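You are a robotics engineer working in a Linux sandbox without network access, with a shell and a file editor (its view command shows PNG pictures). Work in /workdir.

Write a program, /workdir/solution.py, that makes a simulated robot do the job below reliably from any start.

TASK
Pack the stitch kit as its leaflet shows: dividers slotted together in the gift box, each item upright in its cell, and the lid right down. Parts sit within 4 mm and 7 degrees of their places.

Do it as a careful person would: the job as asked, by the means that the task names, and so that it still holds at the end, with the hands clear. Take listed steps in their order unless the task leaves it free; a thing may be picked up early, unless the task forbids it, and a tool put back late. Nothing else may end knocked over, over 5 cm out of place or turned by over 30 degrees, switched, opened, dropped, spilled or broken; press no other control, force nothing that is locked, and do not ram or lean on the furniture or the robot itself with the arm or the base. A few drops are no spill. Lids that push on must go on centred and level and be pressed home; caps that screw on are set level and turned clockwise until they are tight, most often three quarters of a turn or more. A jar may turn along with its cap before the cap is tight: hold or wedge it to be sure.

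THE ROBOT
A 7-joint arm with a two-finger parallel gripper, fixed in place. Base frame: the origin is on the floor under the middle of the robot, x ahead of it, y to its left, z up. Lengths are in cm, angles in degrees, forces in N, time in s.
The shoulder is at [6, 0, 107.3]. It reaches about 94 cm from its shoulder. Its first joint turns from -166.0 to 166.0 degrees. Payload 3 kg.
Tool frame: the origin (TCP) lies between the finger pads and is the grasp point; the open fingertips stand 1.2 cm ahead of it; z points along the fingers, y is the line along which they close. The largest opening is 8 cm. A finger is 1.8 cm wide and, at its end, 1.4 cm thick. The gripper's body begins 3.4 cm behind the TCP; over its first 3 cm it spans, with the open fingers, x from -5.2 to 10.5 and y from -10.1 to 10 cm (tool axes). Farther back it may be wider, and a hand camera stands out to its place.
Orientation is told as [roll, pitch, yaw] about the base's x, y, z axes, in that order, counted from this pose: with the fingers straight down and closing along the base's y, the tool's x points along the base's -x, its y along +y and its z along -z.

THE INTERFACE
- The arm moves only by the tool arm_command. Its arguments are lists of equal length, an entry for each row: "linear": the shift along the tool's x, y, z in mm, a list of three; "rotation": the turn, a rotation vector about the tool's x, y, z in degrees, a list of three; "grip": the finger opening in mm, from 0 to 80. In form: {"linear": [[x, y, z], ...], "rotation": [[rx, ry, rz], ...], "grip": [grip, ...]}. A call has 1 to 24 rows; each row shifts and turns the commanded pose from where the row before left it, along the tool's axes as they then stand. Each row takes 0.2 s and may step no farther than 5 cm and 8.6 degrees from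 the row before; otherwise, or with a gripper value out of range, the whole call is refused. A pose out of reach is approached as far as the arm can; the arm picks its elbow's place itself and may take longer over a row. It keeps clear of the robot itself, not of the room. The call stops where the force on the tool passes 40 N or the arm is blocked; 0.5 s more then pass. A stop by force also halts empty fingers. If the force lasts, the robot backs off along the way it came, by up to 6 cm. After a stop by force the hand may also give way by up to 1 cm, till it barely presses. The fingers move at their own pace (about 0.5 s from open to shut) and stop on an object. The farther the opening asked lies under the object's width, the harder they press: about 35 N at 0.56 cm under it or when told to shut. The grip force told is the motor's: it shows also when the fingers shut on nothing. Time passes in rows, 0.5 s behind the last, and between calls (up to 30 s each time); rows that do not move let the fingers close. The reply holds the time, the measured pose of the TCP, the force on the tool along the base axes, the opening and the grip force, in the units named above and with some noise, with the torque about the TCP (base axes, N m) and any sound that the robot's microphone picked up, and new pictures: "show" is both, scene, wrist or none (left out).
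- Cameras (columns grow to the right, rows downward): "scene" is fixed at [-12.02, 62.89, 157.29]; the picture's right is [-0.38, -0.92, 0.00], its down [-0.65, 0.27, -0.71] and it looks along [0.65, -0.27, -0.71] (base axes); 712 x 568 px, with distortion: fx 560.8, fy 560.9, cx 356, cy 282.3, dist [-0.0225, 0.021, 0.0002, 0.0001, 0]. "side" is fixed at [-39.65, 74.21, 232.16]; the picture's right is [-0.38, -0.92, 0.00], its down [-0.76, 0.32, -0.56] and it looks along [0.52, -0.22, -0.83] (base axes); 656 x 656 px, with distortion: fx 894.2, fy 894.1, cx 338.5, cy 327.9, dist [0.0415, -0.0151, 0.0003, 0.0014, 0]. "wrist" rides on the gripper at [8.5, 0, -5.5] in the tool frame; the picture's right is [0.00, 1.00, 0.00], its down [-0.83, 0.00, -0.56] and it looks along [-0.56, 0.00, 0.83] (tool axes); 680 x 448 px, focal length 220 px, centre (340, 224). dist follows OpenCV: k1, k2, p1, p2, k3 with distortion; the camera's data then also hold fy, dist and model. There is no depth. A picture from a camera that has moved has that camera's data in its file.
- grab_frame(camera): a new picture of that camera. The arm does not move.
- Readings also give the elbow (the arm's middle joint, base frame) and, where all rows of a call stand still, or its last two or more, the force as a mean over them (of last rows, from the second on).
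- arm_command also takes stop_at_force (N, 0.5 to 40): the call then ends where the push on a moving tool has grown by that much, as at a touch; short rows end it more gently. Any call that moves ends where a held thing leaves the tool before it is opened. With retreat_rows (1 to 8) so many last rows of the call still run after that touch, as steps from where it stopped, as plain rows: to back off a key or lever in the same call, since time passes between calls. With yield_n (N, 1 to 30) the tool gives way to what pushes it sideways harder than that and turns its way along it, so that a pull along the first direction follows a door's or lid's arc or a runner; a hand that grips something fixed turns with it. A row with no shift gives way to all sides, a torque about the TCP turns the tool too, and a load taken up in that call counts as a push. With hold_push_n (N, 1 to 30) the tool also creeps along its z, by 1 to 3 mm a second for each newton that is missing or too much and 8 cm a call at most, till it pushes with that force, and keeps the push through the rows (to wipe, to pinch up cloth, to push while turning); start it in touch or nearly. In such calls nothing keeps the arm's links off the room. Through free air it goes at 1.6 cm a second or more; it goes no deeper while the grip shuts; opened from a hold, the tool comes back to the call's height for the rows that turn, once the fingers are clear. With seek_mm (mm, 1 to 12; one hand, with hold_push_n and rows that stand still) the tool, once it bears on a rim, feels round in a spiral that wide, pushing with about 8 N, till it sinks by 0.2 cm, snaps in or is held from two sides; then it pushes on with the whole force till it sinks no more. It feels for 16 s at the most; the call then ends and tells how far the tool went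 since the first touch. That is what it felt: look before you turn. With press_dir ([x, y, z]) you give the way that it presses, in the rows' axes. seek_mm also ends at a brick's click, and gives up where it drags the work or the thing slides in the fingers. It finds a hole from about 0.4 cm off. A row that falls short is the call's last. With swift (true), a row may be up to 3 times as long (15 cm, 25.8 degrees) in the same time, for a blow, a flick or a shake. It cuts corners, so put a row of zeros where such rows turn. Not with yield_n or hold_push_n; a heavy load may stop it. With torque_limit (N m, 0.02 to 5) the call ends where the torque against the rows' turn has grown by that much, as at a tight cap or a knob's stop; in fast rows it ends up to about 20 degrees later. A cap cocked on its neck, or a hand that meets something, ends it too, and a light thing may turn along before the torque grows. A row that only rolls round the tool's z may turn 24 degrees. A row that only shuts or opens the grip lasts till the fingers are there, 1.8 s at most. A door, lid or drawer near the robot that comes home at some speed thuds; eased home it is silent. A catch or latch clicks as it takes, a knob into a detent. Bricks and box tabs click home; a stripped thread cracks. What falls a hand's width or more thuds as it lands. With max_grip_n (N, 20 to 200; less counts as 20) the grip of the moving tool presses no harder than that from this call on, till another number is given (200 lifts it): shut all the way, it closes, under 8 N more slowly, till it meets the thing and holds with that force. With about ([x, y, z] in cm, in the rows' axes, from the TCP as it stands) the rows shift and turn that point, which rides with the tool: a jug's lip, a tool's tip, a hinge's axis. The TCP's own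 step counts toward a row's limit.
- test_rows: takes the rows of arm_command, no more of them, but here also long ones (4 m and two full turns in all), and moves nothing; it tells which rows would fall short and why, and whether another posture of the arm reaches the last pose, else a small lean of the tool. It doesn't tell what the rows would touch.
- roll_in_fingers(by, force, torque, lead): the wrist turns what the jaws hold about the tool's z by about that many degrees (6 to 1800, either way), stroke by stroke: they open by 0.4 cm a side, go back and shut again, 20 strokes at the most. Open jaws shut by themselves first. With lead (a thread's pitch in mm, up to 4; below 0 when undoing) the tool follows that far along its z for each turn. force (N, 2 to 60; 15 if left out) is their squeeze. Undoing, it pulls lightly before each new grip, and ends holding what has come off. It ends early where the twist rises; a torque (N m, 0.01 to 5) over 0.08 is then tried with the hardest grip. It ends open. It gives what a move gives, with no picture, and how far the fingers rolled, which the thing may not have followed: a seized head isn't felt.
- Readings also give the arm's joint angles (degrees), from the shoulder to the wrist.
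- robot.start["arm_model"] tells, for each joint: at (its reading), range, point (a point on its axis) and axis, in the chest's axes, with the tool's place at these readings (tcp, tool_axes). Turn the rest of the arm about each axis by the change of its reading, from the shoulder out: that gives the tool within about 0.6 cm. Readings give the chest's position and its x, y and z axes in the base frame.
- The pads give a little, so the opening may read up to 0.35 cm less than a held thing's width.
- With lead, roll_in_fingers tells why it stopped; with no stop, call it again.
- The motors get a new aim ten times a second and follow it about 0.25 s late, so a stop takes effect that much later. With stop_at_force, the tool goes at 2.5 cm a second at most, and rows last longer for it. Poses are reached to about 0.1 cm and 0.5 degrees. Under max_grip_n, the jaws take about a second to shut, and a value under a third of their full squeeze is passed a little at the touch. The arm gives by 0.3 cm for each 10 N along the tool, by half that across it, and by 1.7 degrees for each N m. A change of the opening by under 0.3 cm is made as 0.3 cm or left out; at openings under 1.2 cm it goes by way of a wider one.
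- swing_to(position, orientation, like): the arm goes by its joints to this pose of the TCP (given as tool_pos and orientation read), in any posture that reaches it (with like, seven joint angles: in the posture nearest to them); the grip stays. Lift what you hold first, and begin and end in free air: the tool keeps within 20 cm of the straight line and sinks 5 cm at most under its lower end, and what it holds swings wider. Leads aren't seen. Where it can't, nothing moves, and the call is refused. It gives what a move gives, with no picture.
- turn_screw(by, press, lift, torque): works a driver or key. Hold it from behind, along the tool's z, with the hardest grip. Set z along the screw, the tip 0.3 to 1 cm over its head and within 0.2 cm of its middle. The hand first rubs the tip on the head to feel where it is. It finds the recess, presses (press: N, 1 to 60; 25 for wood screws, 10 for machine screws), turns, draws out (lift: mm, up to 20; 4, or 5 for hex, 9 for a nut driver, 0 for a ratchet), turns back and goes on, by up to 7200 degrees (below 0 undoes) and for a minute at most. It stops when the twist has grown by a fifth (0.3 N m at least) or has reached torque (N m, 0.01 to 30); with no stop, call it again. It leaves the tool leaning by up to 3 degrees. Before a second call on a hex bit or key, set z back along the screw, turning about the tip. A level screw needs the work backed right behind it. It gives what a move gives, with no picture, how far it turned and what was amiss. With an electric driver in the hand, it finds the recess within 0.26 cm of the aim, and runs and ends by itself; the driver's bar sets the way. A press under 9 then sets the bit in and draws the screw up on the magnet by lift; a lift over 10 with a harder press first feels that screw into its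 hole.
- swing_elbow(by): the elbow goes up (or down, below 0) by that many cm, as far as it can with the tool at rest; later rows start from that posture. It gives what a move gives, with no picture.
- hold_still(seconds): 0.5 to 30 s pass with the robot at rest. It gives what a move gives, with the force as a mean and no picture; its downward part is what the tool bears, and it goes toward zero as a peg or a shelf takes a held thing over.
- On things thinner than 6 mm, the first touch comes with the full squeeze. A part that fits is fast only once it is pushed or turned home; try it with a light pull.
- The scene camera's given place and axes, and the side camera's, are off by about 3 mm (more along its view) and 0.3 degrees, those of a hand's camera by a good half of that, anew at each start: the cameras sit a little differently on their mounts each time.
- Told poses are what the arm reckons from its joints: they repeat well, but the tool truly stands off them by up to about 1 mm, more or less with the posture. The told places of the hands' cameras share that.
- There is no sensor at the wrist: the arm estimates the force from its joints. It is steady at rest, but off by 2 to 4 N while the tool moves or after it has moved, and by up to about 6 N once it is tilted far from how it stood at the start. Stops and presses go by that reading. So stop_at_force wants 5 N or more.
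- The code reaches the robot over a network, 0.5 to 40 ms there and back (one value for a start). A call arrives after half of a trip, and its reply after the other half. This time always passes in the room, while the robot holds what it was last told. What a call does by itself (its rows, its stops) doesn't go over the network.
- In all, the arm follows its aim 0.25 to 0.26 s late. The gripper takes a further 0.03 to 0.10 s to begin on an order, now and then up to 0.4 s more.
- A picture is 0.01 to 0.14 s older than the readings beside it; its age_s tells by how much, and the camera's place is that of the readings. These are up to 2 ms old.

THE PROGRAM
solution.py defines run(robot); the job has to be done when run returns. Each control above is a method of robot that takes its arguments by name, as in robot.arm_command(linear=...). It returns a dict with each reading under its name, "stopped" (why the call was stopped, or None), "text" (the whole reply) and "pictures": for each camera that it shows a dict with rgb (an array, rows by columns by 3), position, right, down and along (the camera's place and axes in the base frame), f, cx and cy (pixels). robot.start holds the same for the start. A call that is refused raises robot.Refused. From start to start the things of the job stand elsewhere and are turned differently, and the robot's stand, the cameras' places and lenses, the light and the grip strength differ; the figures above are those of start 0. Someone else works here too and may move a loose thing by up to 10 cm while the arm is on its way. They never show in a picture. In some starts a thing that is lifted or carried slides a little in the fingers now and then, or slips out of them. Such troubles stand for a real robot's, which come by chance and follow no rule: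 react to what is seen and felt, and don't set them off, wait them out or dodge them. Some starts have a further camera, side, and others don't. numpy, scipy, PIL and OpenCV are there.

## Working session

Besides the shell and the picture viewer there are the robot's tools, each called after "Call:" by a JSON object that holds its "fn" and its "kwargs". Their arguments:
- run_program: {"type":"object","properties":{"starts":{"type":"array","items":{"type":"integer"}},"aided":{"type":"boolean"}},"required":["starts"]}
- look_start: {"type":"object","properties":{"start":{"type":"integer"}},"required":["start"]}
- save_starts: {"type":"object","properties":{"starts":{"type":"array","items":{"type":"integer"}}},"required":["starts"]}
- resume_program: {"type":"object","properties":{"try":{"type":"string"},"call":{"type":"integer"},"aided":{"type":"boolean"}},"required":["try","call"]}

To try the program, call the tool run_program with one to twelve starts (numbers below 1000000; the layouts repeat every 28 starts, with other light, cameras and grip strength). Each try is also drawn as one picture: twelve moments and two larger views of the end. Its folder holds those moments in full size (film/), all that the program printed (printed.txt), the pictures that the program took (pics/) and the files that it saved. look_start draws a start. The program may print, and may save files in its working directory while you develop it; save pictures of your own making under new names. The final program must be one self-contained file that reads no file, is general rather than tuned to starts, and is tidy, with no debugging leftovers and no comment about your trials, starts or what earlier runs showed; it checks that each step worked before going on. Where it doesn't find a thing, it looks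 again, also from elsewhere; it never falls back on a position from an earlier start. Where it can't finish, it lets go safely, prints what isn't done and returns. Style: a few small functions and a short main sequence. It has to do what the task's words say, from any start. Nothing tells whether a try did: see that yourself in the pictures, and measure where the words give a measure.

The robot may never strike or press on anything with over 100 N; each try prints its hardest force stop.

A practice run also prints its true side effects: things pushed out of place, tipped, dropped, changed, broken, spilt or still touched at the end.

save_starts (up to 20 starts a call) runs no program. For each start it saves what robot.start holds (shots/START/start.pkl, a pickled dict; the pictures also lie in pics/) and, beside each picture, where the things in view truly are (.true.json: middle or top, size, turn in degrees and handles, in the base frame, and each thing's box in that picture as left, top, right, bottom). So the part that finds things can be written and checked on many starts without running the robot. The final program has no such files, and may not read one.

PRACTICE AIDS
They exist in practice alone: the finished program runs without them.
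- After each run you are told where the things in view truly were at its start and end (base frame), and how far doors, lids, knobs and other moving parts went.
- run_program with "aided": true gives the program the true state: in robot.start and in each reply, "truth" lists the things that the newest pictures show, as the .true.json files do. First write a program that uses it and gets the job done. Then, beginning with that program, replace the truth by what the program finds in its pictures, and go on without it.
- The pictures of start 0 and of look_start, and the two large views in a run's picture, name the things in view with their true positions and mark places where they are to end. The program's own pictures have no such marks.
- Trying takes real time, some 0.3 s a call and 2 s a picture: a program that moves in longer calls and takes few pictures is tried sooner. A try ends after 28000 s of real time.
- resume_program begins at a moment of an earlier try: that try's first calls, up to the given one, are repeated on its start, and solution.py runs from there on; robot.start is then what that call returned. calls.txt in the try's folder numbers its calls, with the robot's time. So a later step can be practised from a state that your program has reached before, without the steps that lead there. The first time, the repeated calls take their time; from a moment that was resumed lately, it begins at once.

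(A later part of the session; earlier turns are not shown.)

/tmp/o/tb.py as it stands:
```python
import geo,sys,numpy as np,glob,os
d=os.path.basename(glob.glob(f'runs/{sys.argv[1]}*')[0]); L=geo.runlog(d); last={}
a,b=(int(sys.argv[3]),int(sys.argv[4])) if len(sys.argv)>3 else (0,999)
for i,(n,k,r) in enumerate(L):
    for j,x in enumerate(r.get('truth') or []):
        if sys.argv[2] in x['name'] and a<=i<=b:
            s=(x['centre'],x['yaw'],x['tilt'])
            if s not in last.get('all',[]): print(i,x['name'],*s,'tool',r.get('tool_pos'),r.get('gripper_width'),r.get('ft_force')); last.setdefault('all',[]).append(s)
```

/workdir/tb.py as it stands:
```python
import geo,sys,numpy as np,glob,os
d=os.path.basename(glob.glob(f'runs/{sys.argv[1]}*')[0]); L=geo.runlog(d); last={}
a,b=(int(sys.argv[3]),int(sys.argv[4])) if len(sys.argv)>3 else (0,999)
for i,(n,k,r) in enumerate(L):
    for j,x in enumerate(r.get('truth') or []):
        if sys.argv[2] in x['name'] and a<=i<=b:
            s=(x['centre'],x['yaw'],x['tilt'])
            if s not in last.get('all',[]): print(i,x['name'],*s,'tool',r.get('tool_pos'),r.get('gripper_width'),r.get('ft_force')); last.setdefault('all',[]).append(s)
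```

Call:
{"fn": "run_program", "kwargs": {"starts": [13,4,10,12,1,2], "aided": true}}

```text
start 13: the program ran to its end; ended at 210 s after 79 calls; force stops 0; side effects: none; picture: runs/029_start13/film.png
truly, at the start (base frame, cm): teal gift box middle [63.3, 35.0, 77.2], turned -45.0 degrees; long divider middle [53.4, 25.1, 76.4], turned -45.0 degrees; short divider middle [68.9, 15.9, 76.4], turned 45.0 degrees; short divider middle [72.6, 12.2, 76.4], turned 45.0 degrees; short divider middle [76.3, 8.5, 76.4], turned 45.0 degrees; short divider middle [79.9, 4.8, 76.4], turned 45.0 degrees; red thread spool middle [50.0, 68.1, 76.8], turned 165.0 degrees; yellow thread spool middle [53.3, 57.3, 76.8], turned -86.0 degrees; green thread spool middle [39.7, 53.5, 76.8], turned 164.0 degrees; blue thread spool middle [44.0, 63.9, 76.8], turned 43.0 degrees; purple thread spool middle [23.1, 51.1, 76.8], turned -114.0 degrees; black thread spool middle [78.9, 37.3, 76.8], turned 122.0 degrees; pink bead pot middle [34.7, 39.7, 76.7], turned -141.0 degrees; brass thimble middle [39.9, 32.1, 76.0], turned 165.0 degrees; orange tape measure middle [35.9, 59.7, 75.7], turned -161.0 degrees; silver pin tin middle [52.0, 49.0, 75.7], turned -82.0 degrees
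truly, at the end (base frame, cm): teal gift box middle [61.6, 35.5, 77.2], turned -45.0 degrees; long divider middle [53.4, 25.1, 76.4], turned -45.0 degrees; short divider middle [68.9, 15.9, 76.4], turned 45.0 degrees; short divider middle [72.6, 12.2, 76.4], turned 45.0 degrees; short divider middle [76.3, 8.5, 76.4], turned 45.0 degrees; short divider middle [79.9, 4.8, 76.4], turned 45.0 degrees; red thread spool middle [50.1, 68.1, 76.8], turned 165.0 degrees; yellow thread spool middle [53.3, 57.3, 76.8], turned -86.0 degrees; green thread spool middle [39.7, 53.5, 76.8], turned 164.0 degrees; blue thread spool middle [44.0, 63.9, 76.8], turned 43.0 degrees; purple thread spool middle [23.1, 51.1, 76.8], turned -114.0 degrees; black thread spool middle [78.9, 37.3, 76.8], turned 122.0 degrees; pink bead pot middle [34.7, 39.7, 76.7], turned -141.0 degrees; brass thimble middle [39.9, 32.1, 76.0], turned 165.0 degrees; orange tape measure middle [35.9, 59.7, 75.7], turned -161.0 degrees; silver pin tin middle [52.0, 49.0, 75.7], turned -82.0 degrees
lid ok

start 4: the program ran to its end; ended at 166 s after 55 calls; force stops 0; side effects: none; picture: runs/029_start4/film.png
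truly, at the start (base frame, cm): teal gift box middle [63.3, 27.9, 77.2], turned -45.0 degrees; long divider middle [53.7, 18.4, 76.4], turned -45.0 degrees; short divider middle [69.3, 9.2, 76.4], turned 45.0 degrees; short divider middle [73.0, 5.5, 76.4], turned 45.0 degrees; short divider middle [76.7, 1.8, 76.4], turned 45.0 degrees; short divider middle [80.3, -1.9, 76.4], turned 45.0 degrees; red thread spool middle [56.9, 60.3, 75.4], turned -43.0 degrees; yellow thread spool middle [40.2, 55.6, 76.8], turned -72.0 degrees; green thread spool middle [58.8, 48.8, 76.8], turned 157.0 degrees; blue thread spool middle [68.4, 13.3, 76.8], turned 147.0 degrees; purple thread spool middle [26.9, 45.4, 76.8], turned -139.0 degrees; black thread spool middle [43.4, 51.5, 76.8], turned -7.0 degrees; pink bead pot middle [48.4, 55.4, 76.7], turned -14.0 degrees; brass thimble middle [46.6, 32.4, 76.0], turned -32.0 degrees; orange tape measure middle [41.5, 40.5, 75.7], turned -160.0 degrees; silver pin tin middle [32.7, 46.7, 75.7], turned -172.0 degrees
truly, at the end (base frame, cm): teal gift box middle [63.0, 27.9, 77.2], turned -45.0 degrees; long divider middle [53.7, 18.4, 76.4], turned -45.0 degrees; short divider middle [69.3, 9.2, 76.4], turned 45.0 degrees; short divider middle [73.0, 5.5, 76.4], turned 45.0 degrees; short divider middle [76.7, 1.8, 76.4], turned 45.0 degrees; short divider middle [80.3, -1.9, 76.4], turned 45.0 degrees; red thread spool middle [56.9, 60.3, 75.4], turned -43.0 degrees; yellow thread spool middle [40.2, 55.6, 76.8], turned -72.0 degrees; green thread spool middle [58.8, 48.8, 76.8], turned 157.0 degrees; blue thread spool middle [68.4, 13.4, 76.8], turned 147.0 degrees; purple thread spool middle [26.9, 45.4, 76.8], turned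 -139.0 degrees; black thread spool middle [43.4, 51.5, 76.8], turned -7.0 degrees; pink bead pot middle [48.4, 55.4, 76.7], turned -14.0 degrees; brass thimble middle [46.6, 32.4, 76.0], turned -32.0 degrees; orange tape measure middle [41.5, 40.5, 75.7], turned -160.0 degrees; silver pin tin middle [32.7, 46.7, 75.7], turned -172.0 degrees
lid ok

start 10: the program ran to its end; ended at 87 s after 25 calls; force stops 0; side effects: none; picture: runs/029_start10/film.png
truly, at the start (base frame, cm): teal gift box middle [59.8, 38.5, 77.2], turned -45.0 degrees; long divider middle [50.2, 29.0, 76.4], turned -45.0 degrees; short divider middle [65.8, 19.8, 76.4], turned 45.0 degrees; short divider middle [69.4, 16.1, 76.4], turned 45.0 degrees; short divider middle [73.1, 12.4, 76.4], turned 45.0 degrees; short divider middle [76.8, 8.8, 76.4], turned 45.0 degrees; red thread spool middle [28.7, 58.3, 76.8], turned 143.0 degrees; yellow thread spool middle [31.1, 65.8, 76.8], turned 12.0 degrees; green thread spool middle [51.1, 64.1, 76.8], turned 136.0 degrees; blue thread spool middle [38.0, 68.8, 76.8], turned -76.0 degrees; purple thread spool middle [49.5, 52.7, 76.8], turned 149.0 degrees; black thread spool middle [42.6, 45.2, 76.8], turned 149.0 degrees; pink bead pot middle [43.1, 29.5, 76.7], turned 57.0 degrees; brass thimble middle [41.3, 50.6, 76.0], turned 65.0 degrees; orange tape measure middle [22.4, 52.0, 75.7], turned -81.0 degrees; silver pin tin middle [49.1, 72.0, 75.5], turned 142.0 degrees
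truly, at the end (base frame, cm): teal gift box middle [59.1, 38.7, 77.2], turned -45.0 degrees; long divider middle [50.2, 29.0, 76.4], turned -45.0 degrees; short divider middle [65.8, 19.8, 76.4], turned 45.0 degrees; short divider middle [69.4, 16.1, 76.4], turned 45.0 degrees; short divider middle [73.1, 12.4, 76.4], turned 45.0 degrees; short divider middle [76.8, 8.8, 76.4], turned 45.0 degrees; red thread spool middle [28.7, 58.3, 76.8], turned 143.0 degrees; yellow thread spool middle [31.1, 65.8, 76.8], turned 12.0 degrees; green thread spool middle [51.1, 64.1, 76.8], turned 136.0 degrees; blue thread spool middle [38.0, 68.8, 76.8], turned -76.0 degrees; purple thread spool middle [49.5, 52.7, 76.8], turned 149.0 degrees; black thread spool middle [42.6, 45.2, 76.8], turned 149.0 degrees; pink bead pot middle [43.1, 29.5, 76.7], turned 57.0 degrees; brass thimble middle [41.3, 50.6, 76.0], turned 65.0 degrees; orange tape measure middle [22.4, 52.0, 75.7], turned -81.0 degrees; silver pin tin middle [49.1, 72.1, 75.5], turned 142.0 degrees
lid ok

start 12: the program ran to its end; ended at 549 s after 227 calls; force stops 0; side effects: none; picture: runs/029_start12/film.png
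truly, at the start (base frame, cm): teal gift box middle [66.8, 38.5, 77.2], turned -45.0 degrees; long divider middle [57.0, 28.5, 76.4], turned -44.0 degrees; short divider middle [72.7, 19.5, 76.4], turned 46.0 degrees; short divider middle [76.4, 15.9, 76.4], turned 46.0 degrees; short divider middle [80.1, 12.2, 76.4], turned 46.0 degrees; short divider middle [83.8, 8.6, 76.4], turned 46.0 degrees; red thread spool middle [66.4, 27.3, 76.8], turned 126.0 degrees; yellow thread spool middle [40.3, 56.5, 76.8], turned 172.0 degrees; green thread spool middle [59.4, 58.5, 76.8], turned 85.0 degrees; blue thread spool middle [47.1, 45.4, 76.8], turned 72.0 degrees; purple thread spool middle [28.5, 53.7, 76.8], turned -141.0 degrees; black thread spool middle [51.0, 67.8, 76.8], turned 164.0 degrees; pink bead pot middle [36.3, 63.0, 76.7], turned -9.0 degrees; brass thimble middle [53.7, 51.2, 76.0], turned -139.0 degrees; orange tape measure middle [43.5, 49.9, 75.7], turned 107.0 degrees; silver pin tin middle [39.2, 43.0, 75.7], turned -159.0 degrees
truly, at the end (base frame, cm): teal gift box middle [65.8, 37.5, 77.2], turned -46.0 degrees; long divider middle [57.0, 28.5, 76.4], turned -44.0 degrees; short divider middle [72.7, 19.5, 76.4], turned 46.0 degrees; short divider middle [76.4, 15.9, 76.4], turned 46.0 degrees; short divider middle [80.1, 12.2, 76.4], turned 46.0 degrees; short divider middle [83.8, 8.6, 76.4], turned 46.0 degrees; red thread spool middle [65.8, 26.6, 76.8], turned 124.0 degrees; yellow thread spool middle [40.3, 56.5, 76.8], turned 172.0 degrees; green thread spool middle [59.4, 58.5, 76.8], turned 85.0 degrees; blue thread spool middle [47.1, 45.4, 76.8], turned 72.0 degrees; purple thread spool middle [28.5, 53.7, 76.8], turned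 -141.0 degrees; black thread spool middle [51.0, 67.8, 76.8], turned 164.0 degrees; pink bead pot middle [36.3, 63.0, 76.7], turned -9.0 degrees; brass thimble middle [53.7, 51.2, 76.0], turned -139.0 degrees; orange tape measure middle [43.5, 49.9, 75.7], turned 107.0 degrees; silver pin tin middle [39.3, 43.0, 75.7], turned -159.0 degrees
lid ok

start 1: the program ran to its end; ended at 87 s after 25 calls; force stops 0; side effects: none; picture: runs/029_start1/film.png
truly, at the start (base frame, cm): teal gift box middle [49.1, 42.1, 77.2], turned -45.0 degrees; long divider middle [39.6, 32.5, 76.4], turned -45.0 degrees; short divider middle [55.2, 23.3, 76.4], turned 45.0 degrees; short divider middle [58.8, 19.7, 76.4], turned 45.0 degrees; short divider middle [62.5, 16.0, 76.4], turned 45.0 degrees; short divider middle [66.2, 12.3, 76.4], turned 45.0 degrees; red thread spool middle [20.8, 69.9, 76.8], turned -65.0 degrees; yellow thread spool middle [35.6, 30.9, 76.8], turned 26.0 degrees; green thread spool middle [15.6, 60.1, 76.8], turned -59.0 degrees; blue thread spool middle [46.1, 31.5, 76.8], turned -85.0 degrees; purple thread spool middle [21.4, 61.4, 76.8], turned 11.0 degrees; black thread spool middle [31.7, 54.5, 76.8], turned -54.0 degrees; pink bead pot middle [25.2, 73.0, 76.7], turned -85.0 degrees; brass thimble middle [27.4, 52.4, 76.0], turned 157.0 degrees; orange tape measure middle [29.0, 34.8, 75.4], turned 14.0 degrees; silver pin tin middle [36.5, 74.8, 75.7], turned 103.0 degrees
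truly, at the end (base frame, cm): teal gift box middle [49.2, 42.2, 77.2], turned -45.0 degrees; long divider middle [39.6, 32.5, 76.4], turned -45.0 degrees; short divider middle [55.2, 23.3, 76.4], turned 45.0 degrees; short divider middle [58.8, 19.7, 76.4], turned 45.0 degrees; short divider middle [62.5, 16.0, 76.4], turned 45.0 degrees; short divider middle [66.2, 12.3, 76.4], turned 45.0 degrees; red thread spool middle [20.8, 69.9, 76.8], turned -65.0 degrees; yellow thread spool middle [35.6, 30.9, 76.8], turned 26.0 degrees; green thread spool middle [15.6, 60.1, 76.8], turned -59.0 degrees; blue thread spool middle [46.1, 31.5, 76.8], turned -85.0 degrees; purple thread spool middle [21.4, 61.4, 76.8], turned 11.0 degrees; black thread spool middle [31.7, 54.5, 76.8], turned -54.0 degrees; pink bead pot middle [25.2, 73.0, 76.7], turned -85.0 degrees; brass thimble middle [27.4, 52.4, 76.0], turned 157.0 degrees; orange tape measure middle [29.0, 34.8, 75.4], turned 14.0 degrees; silver pin tin middle [36.5, 74.8, 75.7], turned 103.0 degrees
lid ok

start 2: the program ran to its end; ended at 125 s after 38 calls; force stops 0; side effects: none; picture: runs/029_start2/film.png
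truly, at the start (base frame, cm): teal gift box middle [59.8, 38.5, 77.2], turned -45.0 degrees; long divider middle [49.9, 28.6, 76.4], turned -44.0 degrees; short divider middle [65.6, 19.6, 76.4], turned 46.0 degrees; short divider middle [69.3, 15.9, 76.4], turned 46.0 degrees; short divider middle [73.0, 12.3, 76.4], turned 46.0 degrees; short divider middle [76.7, 8.7, 76.4], turned 46.0 degrees; red thread spool middle [40.2, 67.5, 76.8], turned -160.0 degrees; yellow thread spool middle [23.2, 54.8, 76.8], turned -149.0 degrees; green thread spool middle [35.7, 44.9, 76.8], turned 20.0 degrees; blue thread spool middle [74.7, 37.5, 76.8], turned -137.0 degrees; purple thread spool middle [32.1, 62.4, 76.8], turned 151.0 degrees; black thread spool middle [37.1, 60.7, 76.8], turned 127.0 degrees; pink bead pot middle [44.5, 57.7, 76.7], turned -177.0 degrees; brass thimble middle [51.5, 64.5, 76.0], turned 96.0 degrees; orange tape measure middle [25.2, 46.1, 75.7], turned 138.0 degrees; silver pin tin middle [41.3, 52.3, 75.7], turned 121.0 degrees
truly, at the end (base frame, cm): teal gift box middle [59.7, 38.8, 77.2], turned -45.0 degrees; long divider middle [49.9, 28.6, 76.4], turned -44.0 degrees; short divider middle [65.6, 19.6, 76.4], turned 46.0 degrees; short divider middle [69.3, 15.9, 76.4], turned 46.0 degrees; short divider middle [73.0, 12.3, 76.4], turned 46.0 degrees; short divider middle [76.7, 8.7, 76.4], turned 46.0 degrees; red thread spool middle [40.2, 67.5, 76.8], turned -160.0 degrees; yellow thread spool middle [23.2, 54.8, 76.8], turned -149.0 degrees; green thread spool middle [35.7, 44.9, 76.8], turned 20.0 degrees; blue thread spool middle [74.6, 37.6, 76.8], turned -137.0 degrees; purple thread spool middle [32.1, 62.4, 76.8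], turned 151.0 degrees; black thread spool middle [37.1, 60.7, 76.8], turned 127.0 degrees; pink bead pot middle [44.5, 57.7, 76.7], turned -177.0 degrees; brass thimble middle [51.5, 64.5, 76.0], turned 96.0 degrees; orange tape measure middle [25.2, 46.1, 75.7], turned 138.0 degrees; silver pin tin middle [41.3, 52.3, 75.7], turned 121.0 degrees
lid ok
```

```bash
cd /workdir; export OMP_NUM_THREADS=1; for s in 13 4 10 12 1 2; do echo == $s; sed -n '/take lid/,$p' runs/029_start$s/notes.txt | grep -v "then\|plan\|closed\|take\|follow" | sed 's/stopped in \(row [0-9]*\).*F=/\1 F=/' | cut -c1-100 | head -30; done; python tb.py 029_start12 box | head -20
```

```text
== 13
[16] held lid 0.27 0.44 [-0.22 -0.05 -0.11  0.8   0.38 -0.08] 
[16] BIAS [-0.3  0.3]
[21] STOP row 3 F=[-1.3, 1.3, 4.9] z=[61.01, 33.74, 82.62]
[21] lid 1.45 [ 0.06  0.38 -1.4   0.3   0.19  0.25]
[23] held lid 0.27 0.52 [-0.06 -0.02 -0.03 -0.25  0.29 -0.07] 
[25] put down lid -0.14 None [ 86.74  20.8   76.86   0.     0.   134.87]
[34] held lid 0.27 0.37 [-0.13 -0.08 -0.09 -1.42  0.45  0.13] 
[38] STOP row 10 F=[0.5, 1.7, 3.3] z=[60.64, 33.69, 82.52]
[39] STOP row 2 F=[-1.1, 0.2, 1.3] z=[60.63, 33.67, 82.41]
[39] lid 1.28 [ 0.02  0.33 -1.24  0.78  0.4  -0.02]
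[41] held lid 0.27 0.53 [-0.03 -0.   -0.03 -0.56  0.38 -0.21] 
[43] put down lid -0.06 None [ 86.61  21.    76.79  -0.12  -0.15 134.58]
[52] held lid 0.27 0.45 [-0.11 -0.06 -0.07  0.31  0.26 -0.13] 
[57] STOP row 3 F=[0.8, 0.6, 2.7] z=[60.32, 33.68, 82.55]
[57] lid 1.46 [ 0.01  0.46 -1.39  0.41 -0.24 -0.05]
[59] held lid 0.27 0.47 [-0.04 -0.01 -0.03 -0.28 -0.04  0.03] 
[61] put down lid -0.07 None [ 86.54  21.09  76.8   -0.1    0.07 134.37]
[70] held lid 0.27 0.29 [-0.12 -0.06 -0.01 -0.02  0.16 -0.13] 
[75] STOP row 5 F=[-1.3, -0.1, 2.6] z=[59.79, 33.71, 81.25]
[75] lid 0.23 [ 0.04  0.06 -0.22  0.08 -0.05  0.21]
[76] STOP row 6 F=[0.1, 0.1, 5.0] z=[59.85, 33.7, 80.94]
[79] lid on 0.83 [-0.35 -0.07 -0.02 -0.38  0.06 -0.12]
== 4
[15] STOP row 3 F=[0.4, -1.1, -0.4] z=[85.14, 12.3, 81.52]
[15] LOST lid
[21] found lid 0.87 [26.53  7.11 -2.63] 0.00
[28] held lid 0.27 0.63 [-0.12 -0.06 -0.1   0.79  0.28 -0.03] 
[28] BIAS [0.3 0.3]
[32] STOP row 10 F=[-1.6, -1.2, 0.1] z=[61.66, 25.95, 83.03]
[33] STOP row 3 F=[-2.3, -1.9, 2.7] z=[61.65, 25.87, 83.04]
[33] lid 2.08 [-0.15  0.6  -1.99  1.09  0.46  0.42]
[35] held lid 0.27 0.66 [-0.03 -0.07 -0.12 -5.15  0.63 -0.42] 
[37] put down lid -0.08 None [ 87.16  14.03  76.8    0.     0.   134.04]
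[46] held lid 0.27 0.63 [-0.08 -0.05 -0.05  1.26  0.33 -0.21] 
[51] STOP row 6 F=[-0.8, -1.0, 1.2] z=[61.18, 25.86, 80.88]
[51] lid -0.03 [-0.07 -0.05  0.02 -0.04  0.01 -0.04]
[52] STOP row 4 F=[-3.6, -1.7, 6.9] z=[61.14, 25.87, 80.83]
[55] lid on 0.84 [  -0.31   -0.17   -0.08    0.19   -0.89 -179.84]
== 10
[16] held lid 0.27 0.73 [-0.15 -0.04 -0.06  0.73  0.39  0.15] 
[16] BIAS [-0.3 -0.3]
[21] lid -0.08 [-0.04  0.02  0.08  0.33 -0.1  -0.16]
[22] STOP row 6 F=[-0.7, -0.1, 3.4] z=[57.29, 36.65, 81.04]
[25] lid on 0.84 [  -0.2    -0.01   -0.03    0.02   -0.51 -179.94]
== 12
[16] held lid 0.27 0.65 [ 0.13 -0.1  -0.19  0.81  0.19  0.03] 
[16] BIAS [-0.3 -0.3]
[21] STOP row 3 F=[1.4, 2.0, 0.2] z=[64.21, 36.41, 82.34]
[21] lid 1.17 [ 0.44 -0.31 -1.04 -0.18 -0.09 -0.03]
[23] held lid 0.27 0.67 [ 0.01 -0.01 -0.03 -1.53 -0.21 -0.28] 
[25] put down lid -0.10 None [ 90.16  24.58  76.77   0.     0.   135.69]
[34] held lid 0.27 0.65 [ 0.15 -0.1  -0.13  0.67 -0.02 -0.  ] 
[39] STOP row 3 F=[0.7, 3.3, 1.0] z=[64.14, 36.21, 82.32]
[39] lid 1.22 [ 0.47 -0.3  -1.08 -0.2   0.01  0.09]
[41] held lid 0.27 0.67 [ 0.   -0.01 -0.03 -1.53 -0.2  -0.14] 
[43] put down lid -0.04 None [ 90.17  24.42  76.69  -0.24  -0.04 135.74]
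[52] held lid 0.27 0.65 [ 0.13 -0.09 -0.08  0.69 -0.   -0.1 ] 
[57] STOP row 3 F=[-1.2, 1.5, 3.2] z=[64.0, 36.08, 82.39]
[57] lid 1.31 [ 0.49 -0.37 -1.16 -0.01 -0.1  -0.19]
[59] held lid 0.27 0.66 [-0.   -0.   -0.01 -0.36  0.24 -0.14] 
[61] put down lid -0.03 None [ 90.27  24.32  76.66  -0.11   0.1  136.09]
[70] held lid 0.27 0.65 [ 0.09 -0.1  -0.13  0.19 -0.09 -0.02] 
[75] STOP row 5 F=[0.6, 1.5, 1.7] z=[63.79, 36.11, 81.55]
[75] lid 0.43 [ 0.14 -0.14 -0.39 -0.05  0.41 -0.43]
[76] STOP row 5 F=[-0.4, 2.3, 4.0] z=[63.83, 36.16, 81.5]
[79] lid on 0.84 [  0.06  -0.17   0.3    0.11   6.99 179.06]
[87] held lid 0.27 0.69 [ 0.28  0.01 -0.02  0.08 -0.    0.27] 
[88] held lid 0.27 0.69 [-0.    0.    0.    0.01 -0.01 -0.  ] 
[93] STOP row 4 F=[-0.3, 0.3, 1.2] z=[65.77, 37.07, 82.24]
[93] lid 1.09 [ 0.09 -0.08 -1.09  0.01 -0.17 -0.2 ]
[95] held lid 0.27 0.73 [ 0.04  0.    0.    0.35 -1.98 -0.05] 
[97] STOP row 3 F=[-0.6, 0.6, 3.3] z=[66.22, 37.53, 82.64]
[97] put down lid 1.13 None [ 65.89  37.73  80.19   1.89   4.84 133.59]
[100] lid on 0.82 [  0.09   0.73   1.42   6.65  13.71 179.25]
[107] held lid 0.27 0.70 [ 0.02  0.    0.01 -0.13  0.01  0.11] 
== 1
[16] held lid 0.27 0.69 [ 0.07  0.01  0.    0.06 -0.03 -0.01] 
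[16] BIAS [0.3 0.3]
[21] STOP row 6 F=[-0.2, 0.3, 1.6] z=[49.29, 42.09, 81.54]
[21] lid 0.27 [-0.23 -0.01 -0.27  0.14  0.86 -0.27]
[22] STOP row 3 F=[-0.3, -0.4, 2.6] z=[49.33, 42.1, 81.54]
[25] lid on 0.83 [-0.26 -0.05 -0.03 -0.55 -0.01  0.27]
== 2
[16] STOP row 4 F=[0.7, 0.8, -1.2] z=[73.15, 25.57, 84.85]
[16] LOST lid
[22] found lid 0.85 [23.99  4.65 -2.71] 0.00
[29] held lid 0.27 0.70 [-0.01 -0.01 -0.27 -0.22 -0.09  0.05] 
[29] BIAS [-0.3  0.3]
[34] STOP row 6 F=[0.3, 1.0, 0.8] z=[59.64, 38.93, 81.56]
[34] lid 0.05 [ 0.05 -0.03 -0.05  0.22  0.01 -0.05]
[35] STOP row 4 F=[-0.2, -0.2, 4.9] z=[59.65, 38.96, 81.56]
[38] lid on 0.83 [  -0.03   -0.02   -0.04   -0.01   -0.46 -179.85]
0 teal gift box [66.8, 38.5, 77.2] -45.0 0 tool [45.77, 3.81, 115.02] 7.99 [0.0, 0.0, 0.0]
20 teal gift box [66.3, 38.4, 77.2] -46.0 0 tool [64.23, 36.4, 82.49] 7.44 [-1.3, 2.1, 4.5]
21 teal gift box [66.3, 38.4, 77.2] -45.0 0 tool [64.21, 36.41, 82.34] 7.39 [1.4, 2.0, 0.2]
38 teal gift box [66.1, 38.3, 77.2] -46.0 0 tool [64.16, 36.2, 82.46] 7.46 [-0.5, 1.4, 2.7]
39 teal gift box [66.1, 38.3, 77.2] -45.0 0 tool [64.14, 36.21, 82.32] 7.39 [0.7, 3.3, 1.0]
56 teal gift box [65.9, 38.1, 77.2] -46.0 0 tool [64.03, 36.08, 82.44] 7.46 [-0.4, 1.4, 5.0]
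57 teal gift box [66.0, 38.1, 77.2] -46.0 0 tool [64.0, 36.08, 82.39] 7.46 [-1.2, 1.5, 3.2]
74 teal gift box [65.7, 38.0, 77.2] -46.0 0 tool [63.68, 36.07, 82.39] 7.44 [-0.6, 1.2, 2.5]
75 teal gift box [65.8, 38.0, 77.2] -46.0 0 tool [63.79, 36.11, 81.55] 7.42 [0.6, 1.5, 1.7]
76 teal gift box [65.9, 38.0, 77.2] -47.0 0 tool [63.83, 36.16, 81.5] 7.42 [-0.4, 2.3, 4.0]
77 teal gift box [65.8, 37.9, 77.2] -46.0 0 tool [63.76, 35.99, 81.35] 7.99 [0.7, 1.0, 2.1]
86 teal gift box [65.7, 37.9, 77.2] -46.0 0 tool [65.94, 37.7, 84.94] 2.16 [-1.1, 1.6, -1.2]
92 teal gift box [65.3, 37.6, 77.2] -46.0 0 tool [65.71, 37.07, 82.46] 2.16 [1.0, 0.0, 3.2]
93 teal gift box [65.4, 37.7, 77.2] -46.0 0 tool [65.77, 37.07, 82.24] 2.16 [-0.3, 0.3, 1.2]
105 teal gift box [65.4, 37.6, 77.2] -46.0 0 tool [66.26, 37.82, 82.64] 2.16 [-0.4, 1.0, 1.7]
187 teal gift box [65.3, 37.5, 77.2] -46.0 0 tool [65.48, 37.31, 82.56] 2.16 [1.3, 1.0, 2.6]
207 teal gift box [65.5, 37.4, 77.2] -46.0 0 tool [65.51, 37.36, 81.66] 2.16 [-0.8, 0.5, 2.9]
208 teal gift box [65.6, 37.4, 77.2] -46.0 0 tool [65.58, 37.44, 81.62] 2.16 [-1.2, 0.1, 3.9]
222 teal gift box [65.8, 37.4, 77.2] -46.0 0 tool [65.88, 37.27, 82.36] 2.16 [-0.5, 0.9, 1.0]
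224 teal gift box [65.8, 37.5, 77.2] -46.0 0 tool [65.92, 37.29, 81.13] 2.16 [-3.1, -0.8, 7.7]
```

```bash
cd /workdir && ls && ls old && wc -l src/*.py && diff -r old/src_028 src
```

```text
arm0.py
cov.py
dev_tail.py
devlog.py
edit.py
exp1.py
exp2.py
fin.py
final.py
geo.py
held.py
m1.pkl
m1.py
m2.pkl
m2.py
m3.py
m4.py
m5.py
mk.sh
mont.py
moves.py
off.py
old
pics
runs
sh.py
shots
solution.py
src
start0
summ.py
t1.py
t10.py
t11.py
t12.py
t13.py
t14.py
t15.py
t16.py
t17.py
t18.py
t19.py
t2.py
t20.py
t21.py
t22.py
t23.py
t24.py
t25.py
t26.py
t27.py
t28.py
t29.py
t3.py
t30.py
t31.py
t32.py
t33.py
t34.py
t35.py
t36.py
t37.py
t38.py
t38a.out
t38b.out
t39.py
t4.py
t40.py
t41.py
t42.py
t43.py
t5.py
t6.py
t7.py
t8.out
t8.py
t8m.py
t9.py
tb.py
v
vis0.py
x1.py
x_collect.py
x_div.py
x_drop.py
x_dropper.py
x_flat.py
x_lid.py
x_lid2.py
x_tip.py
xp.sh
src1
src2
src_013
src_020
src_022
src_028
  101 src/10_geom.py
  256 src/20_parts.py
  240 src/30_view.py
  179 src/40_bench.py
  140 src/50_arm.py
  231 src/60_moves.py
  431 src/70_job.py
 1578 total
diff -r old/src_028/70_job.py src/70_job.py
112c112
<         arm.trim(shift(*way + 0.1 * unit(way)) @ arm.pose, 0.15, hold_push_n=7)
---
>         arm.trim(shift(*way) @ arm.pose, 0.15, hold_push_n=7)
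326,327c326,327
<     """Whether an item is seen to stand in its cell; one that is off its seat is slid there."""
<     for slack in (0.28, 0.28, 0.32, 1.8):
---
>     """Whether an item is seen to stand in its cell; one that is off its seat is slid there, by ever longer strokes."""
>     for stroke in (1, 1.4, 1.7, 2, 0):
331c331
<         if norm(spot(error)) < slack:
---
>         if norm(spot(error)) < 0.27:
333,335c333,337
<         way = spot(worker.bench.seat(item) - item.pose) * (1, 1, 0)
<         slide(worker, item, spot(item.pose) - 0.5 * way + item.half_height * Z, way)
<     return False
---
>         if stroke:
>             way = stroke * spot(worker.bench.seat(item) - item.pose) * (1, 1, 0)
>             slide(worker, item, spot(item.pose) - 0.5 * way + item.half_height * Z, way)
>     print(f"The {item.name} stands in its cell, but {10 * norm(spot(error)):.1f} mm off its place.")
>     return True
348,351c350,353
< def press_on(worker, aside):
<     """Hook one long wall of the held lid over the rim, level the lid and press it; returns whether it went down."""
<     def hand(y, z, roll=0):
<         return hand_at_seat(worker, shift(aside, y, z) @ turn(X, roll))
---
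> def press_on(worker):
>     """Hook one corner of the held lid over the box's, level the lid and press it; returns whether it went down."""
>     def hand(aside, height, lean=0):
>         return hand_at_seat(worker, shift(aside, aside, height) @ turn((1, -0.5, 0), lean))
354,355c356,357
<     arm.move(hand(-0.3, 3.5), hand(-0.5, 3, 5), rest=2)
<     if arm.touch(hand(-0.5, 1.5, 5), 10, (1, 0)) > 0.25:
---
>     arm.move(hand(-0.3, 4.2), hand(-0.55, 3.5, 5), rest=2)
>     if arm.touch(hand(-0.55, 1.9, 5), 10, (1, 0)) > 0.25:
357c359
<     arm.move(hand(0.05, 1.5, 5), hand(0.15, 1), step=0.2, stop_at_force=10)
---
>     arm.move(hand(0.05, 1.9, 5), hand(0.15, 1.2), step=0.2, stop_at_force=10)
364a367,369
>     def before_box():
>         return shift(*-15 * box.pose[:3, 1]) @ hand_at_seat(worker, shift(z=4.2))
> 
368c373
<     if not worker.take(lid, lid_plan):
---
>     if not (worker.take(lid, lid_plan) and worker.bring(before_box)):
370,379c375,381
<     for aside in (0, 0.2, -0.2):
<         if not worker.bring(lambda: shift(*-15 * box.pose[:3, 1]) @ hand_at_seat(worker, shift(z=3.5))):
<             return
<         if aside == 0 and norm(spot(box.pose - from_above)) < 0.6:
<             bench.update(box, from_above)
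<         if press_on(worker, aside):
<             worker.let_go(1.2)
<             return
<         arm.move(shift(z=2.5) @ arm.aim, step=1)
<     worker.put_down()
---
>     if norm(spot(box.pose - from_above)) < 0.6:
>         bench.update(box, from_above)
>     if press_on(worker):
>         worker.let_go(1.2)
>     elif worker.holding():
>         arm.move(shift(z=3) @ arm.aim, step=1)
>         worker.put_down()
```

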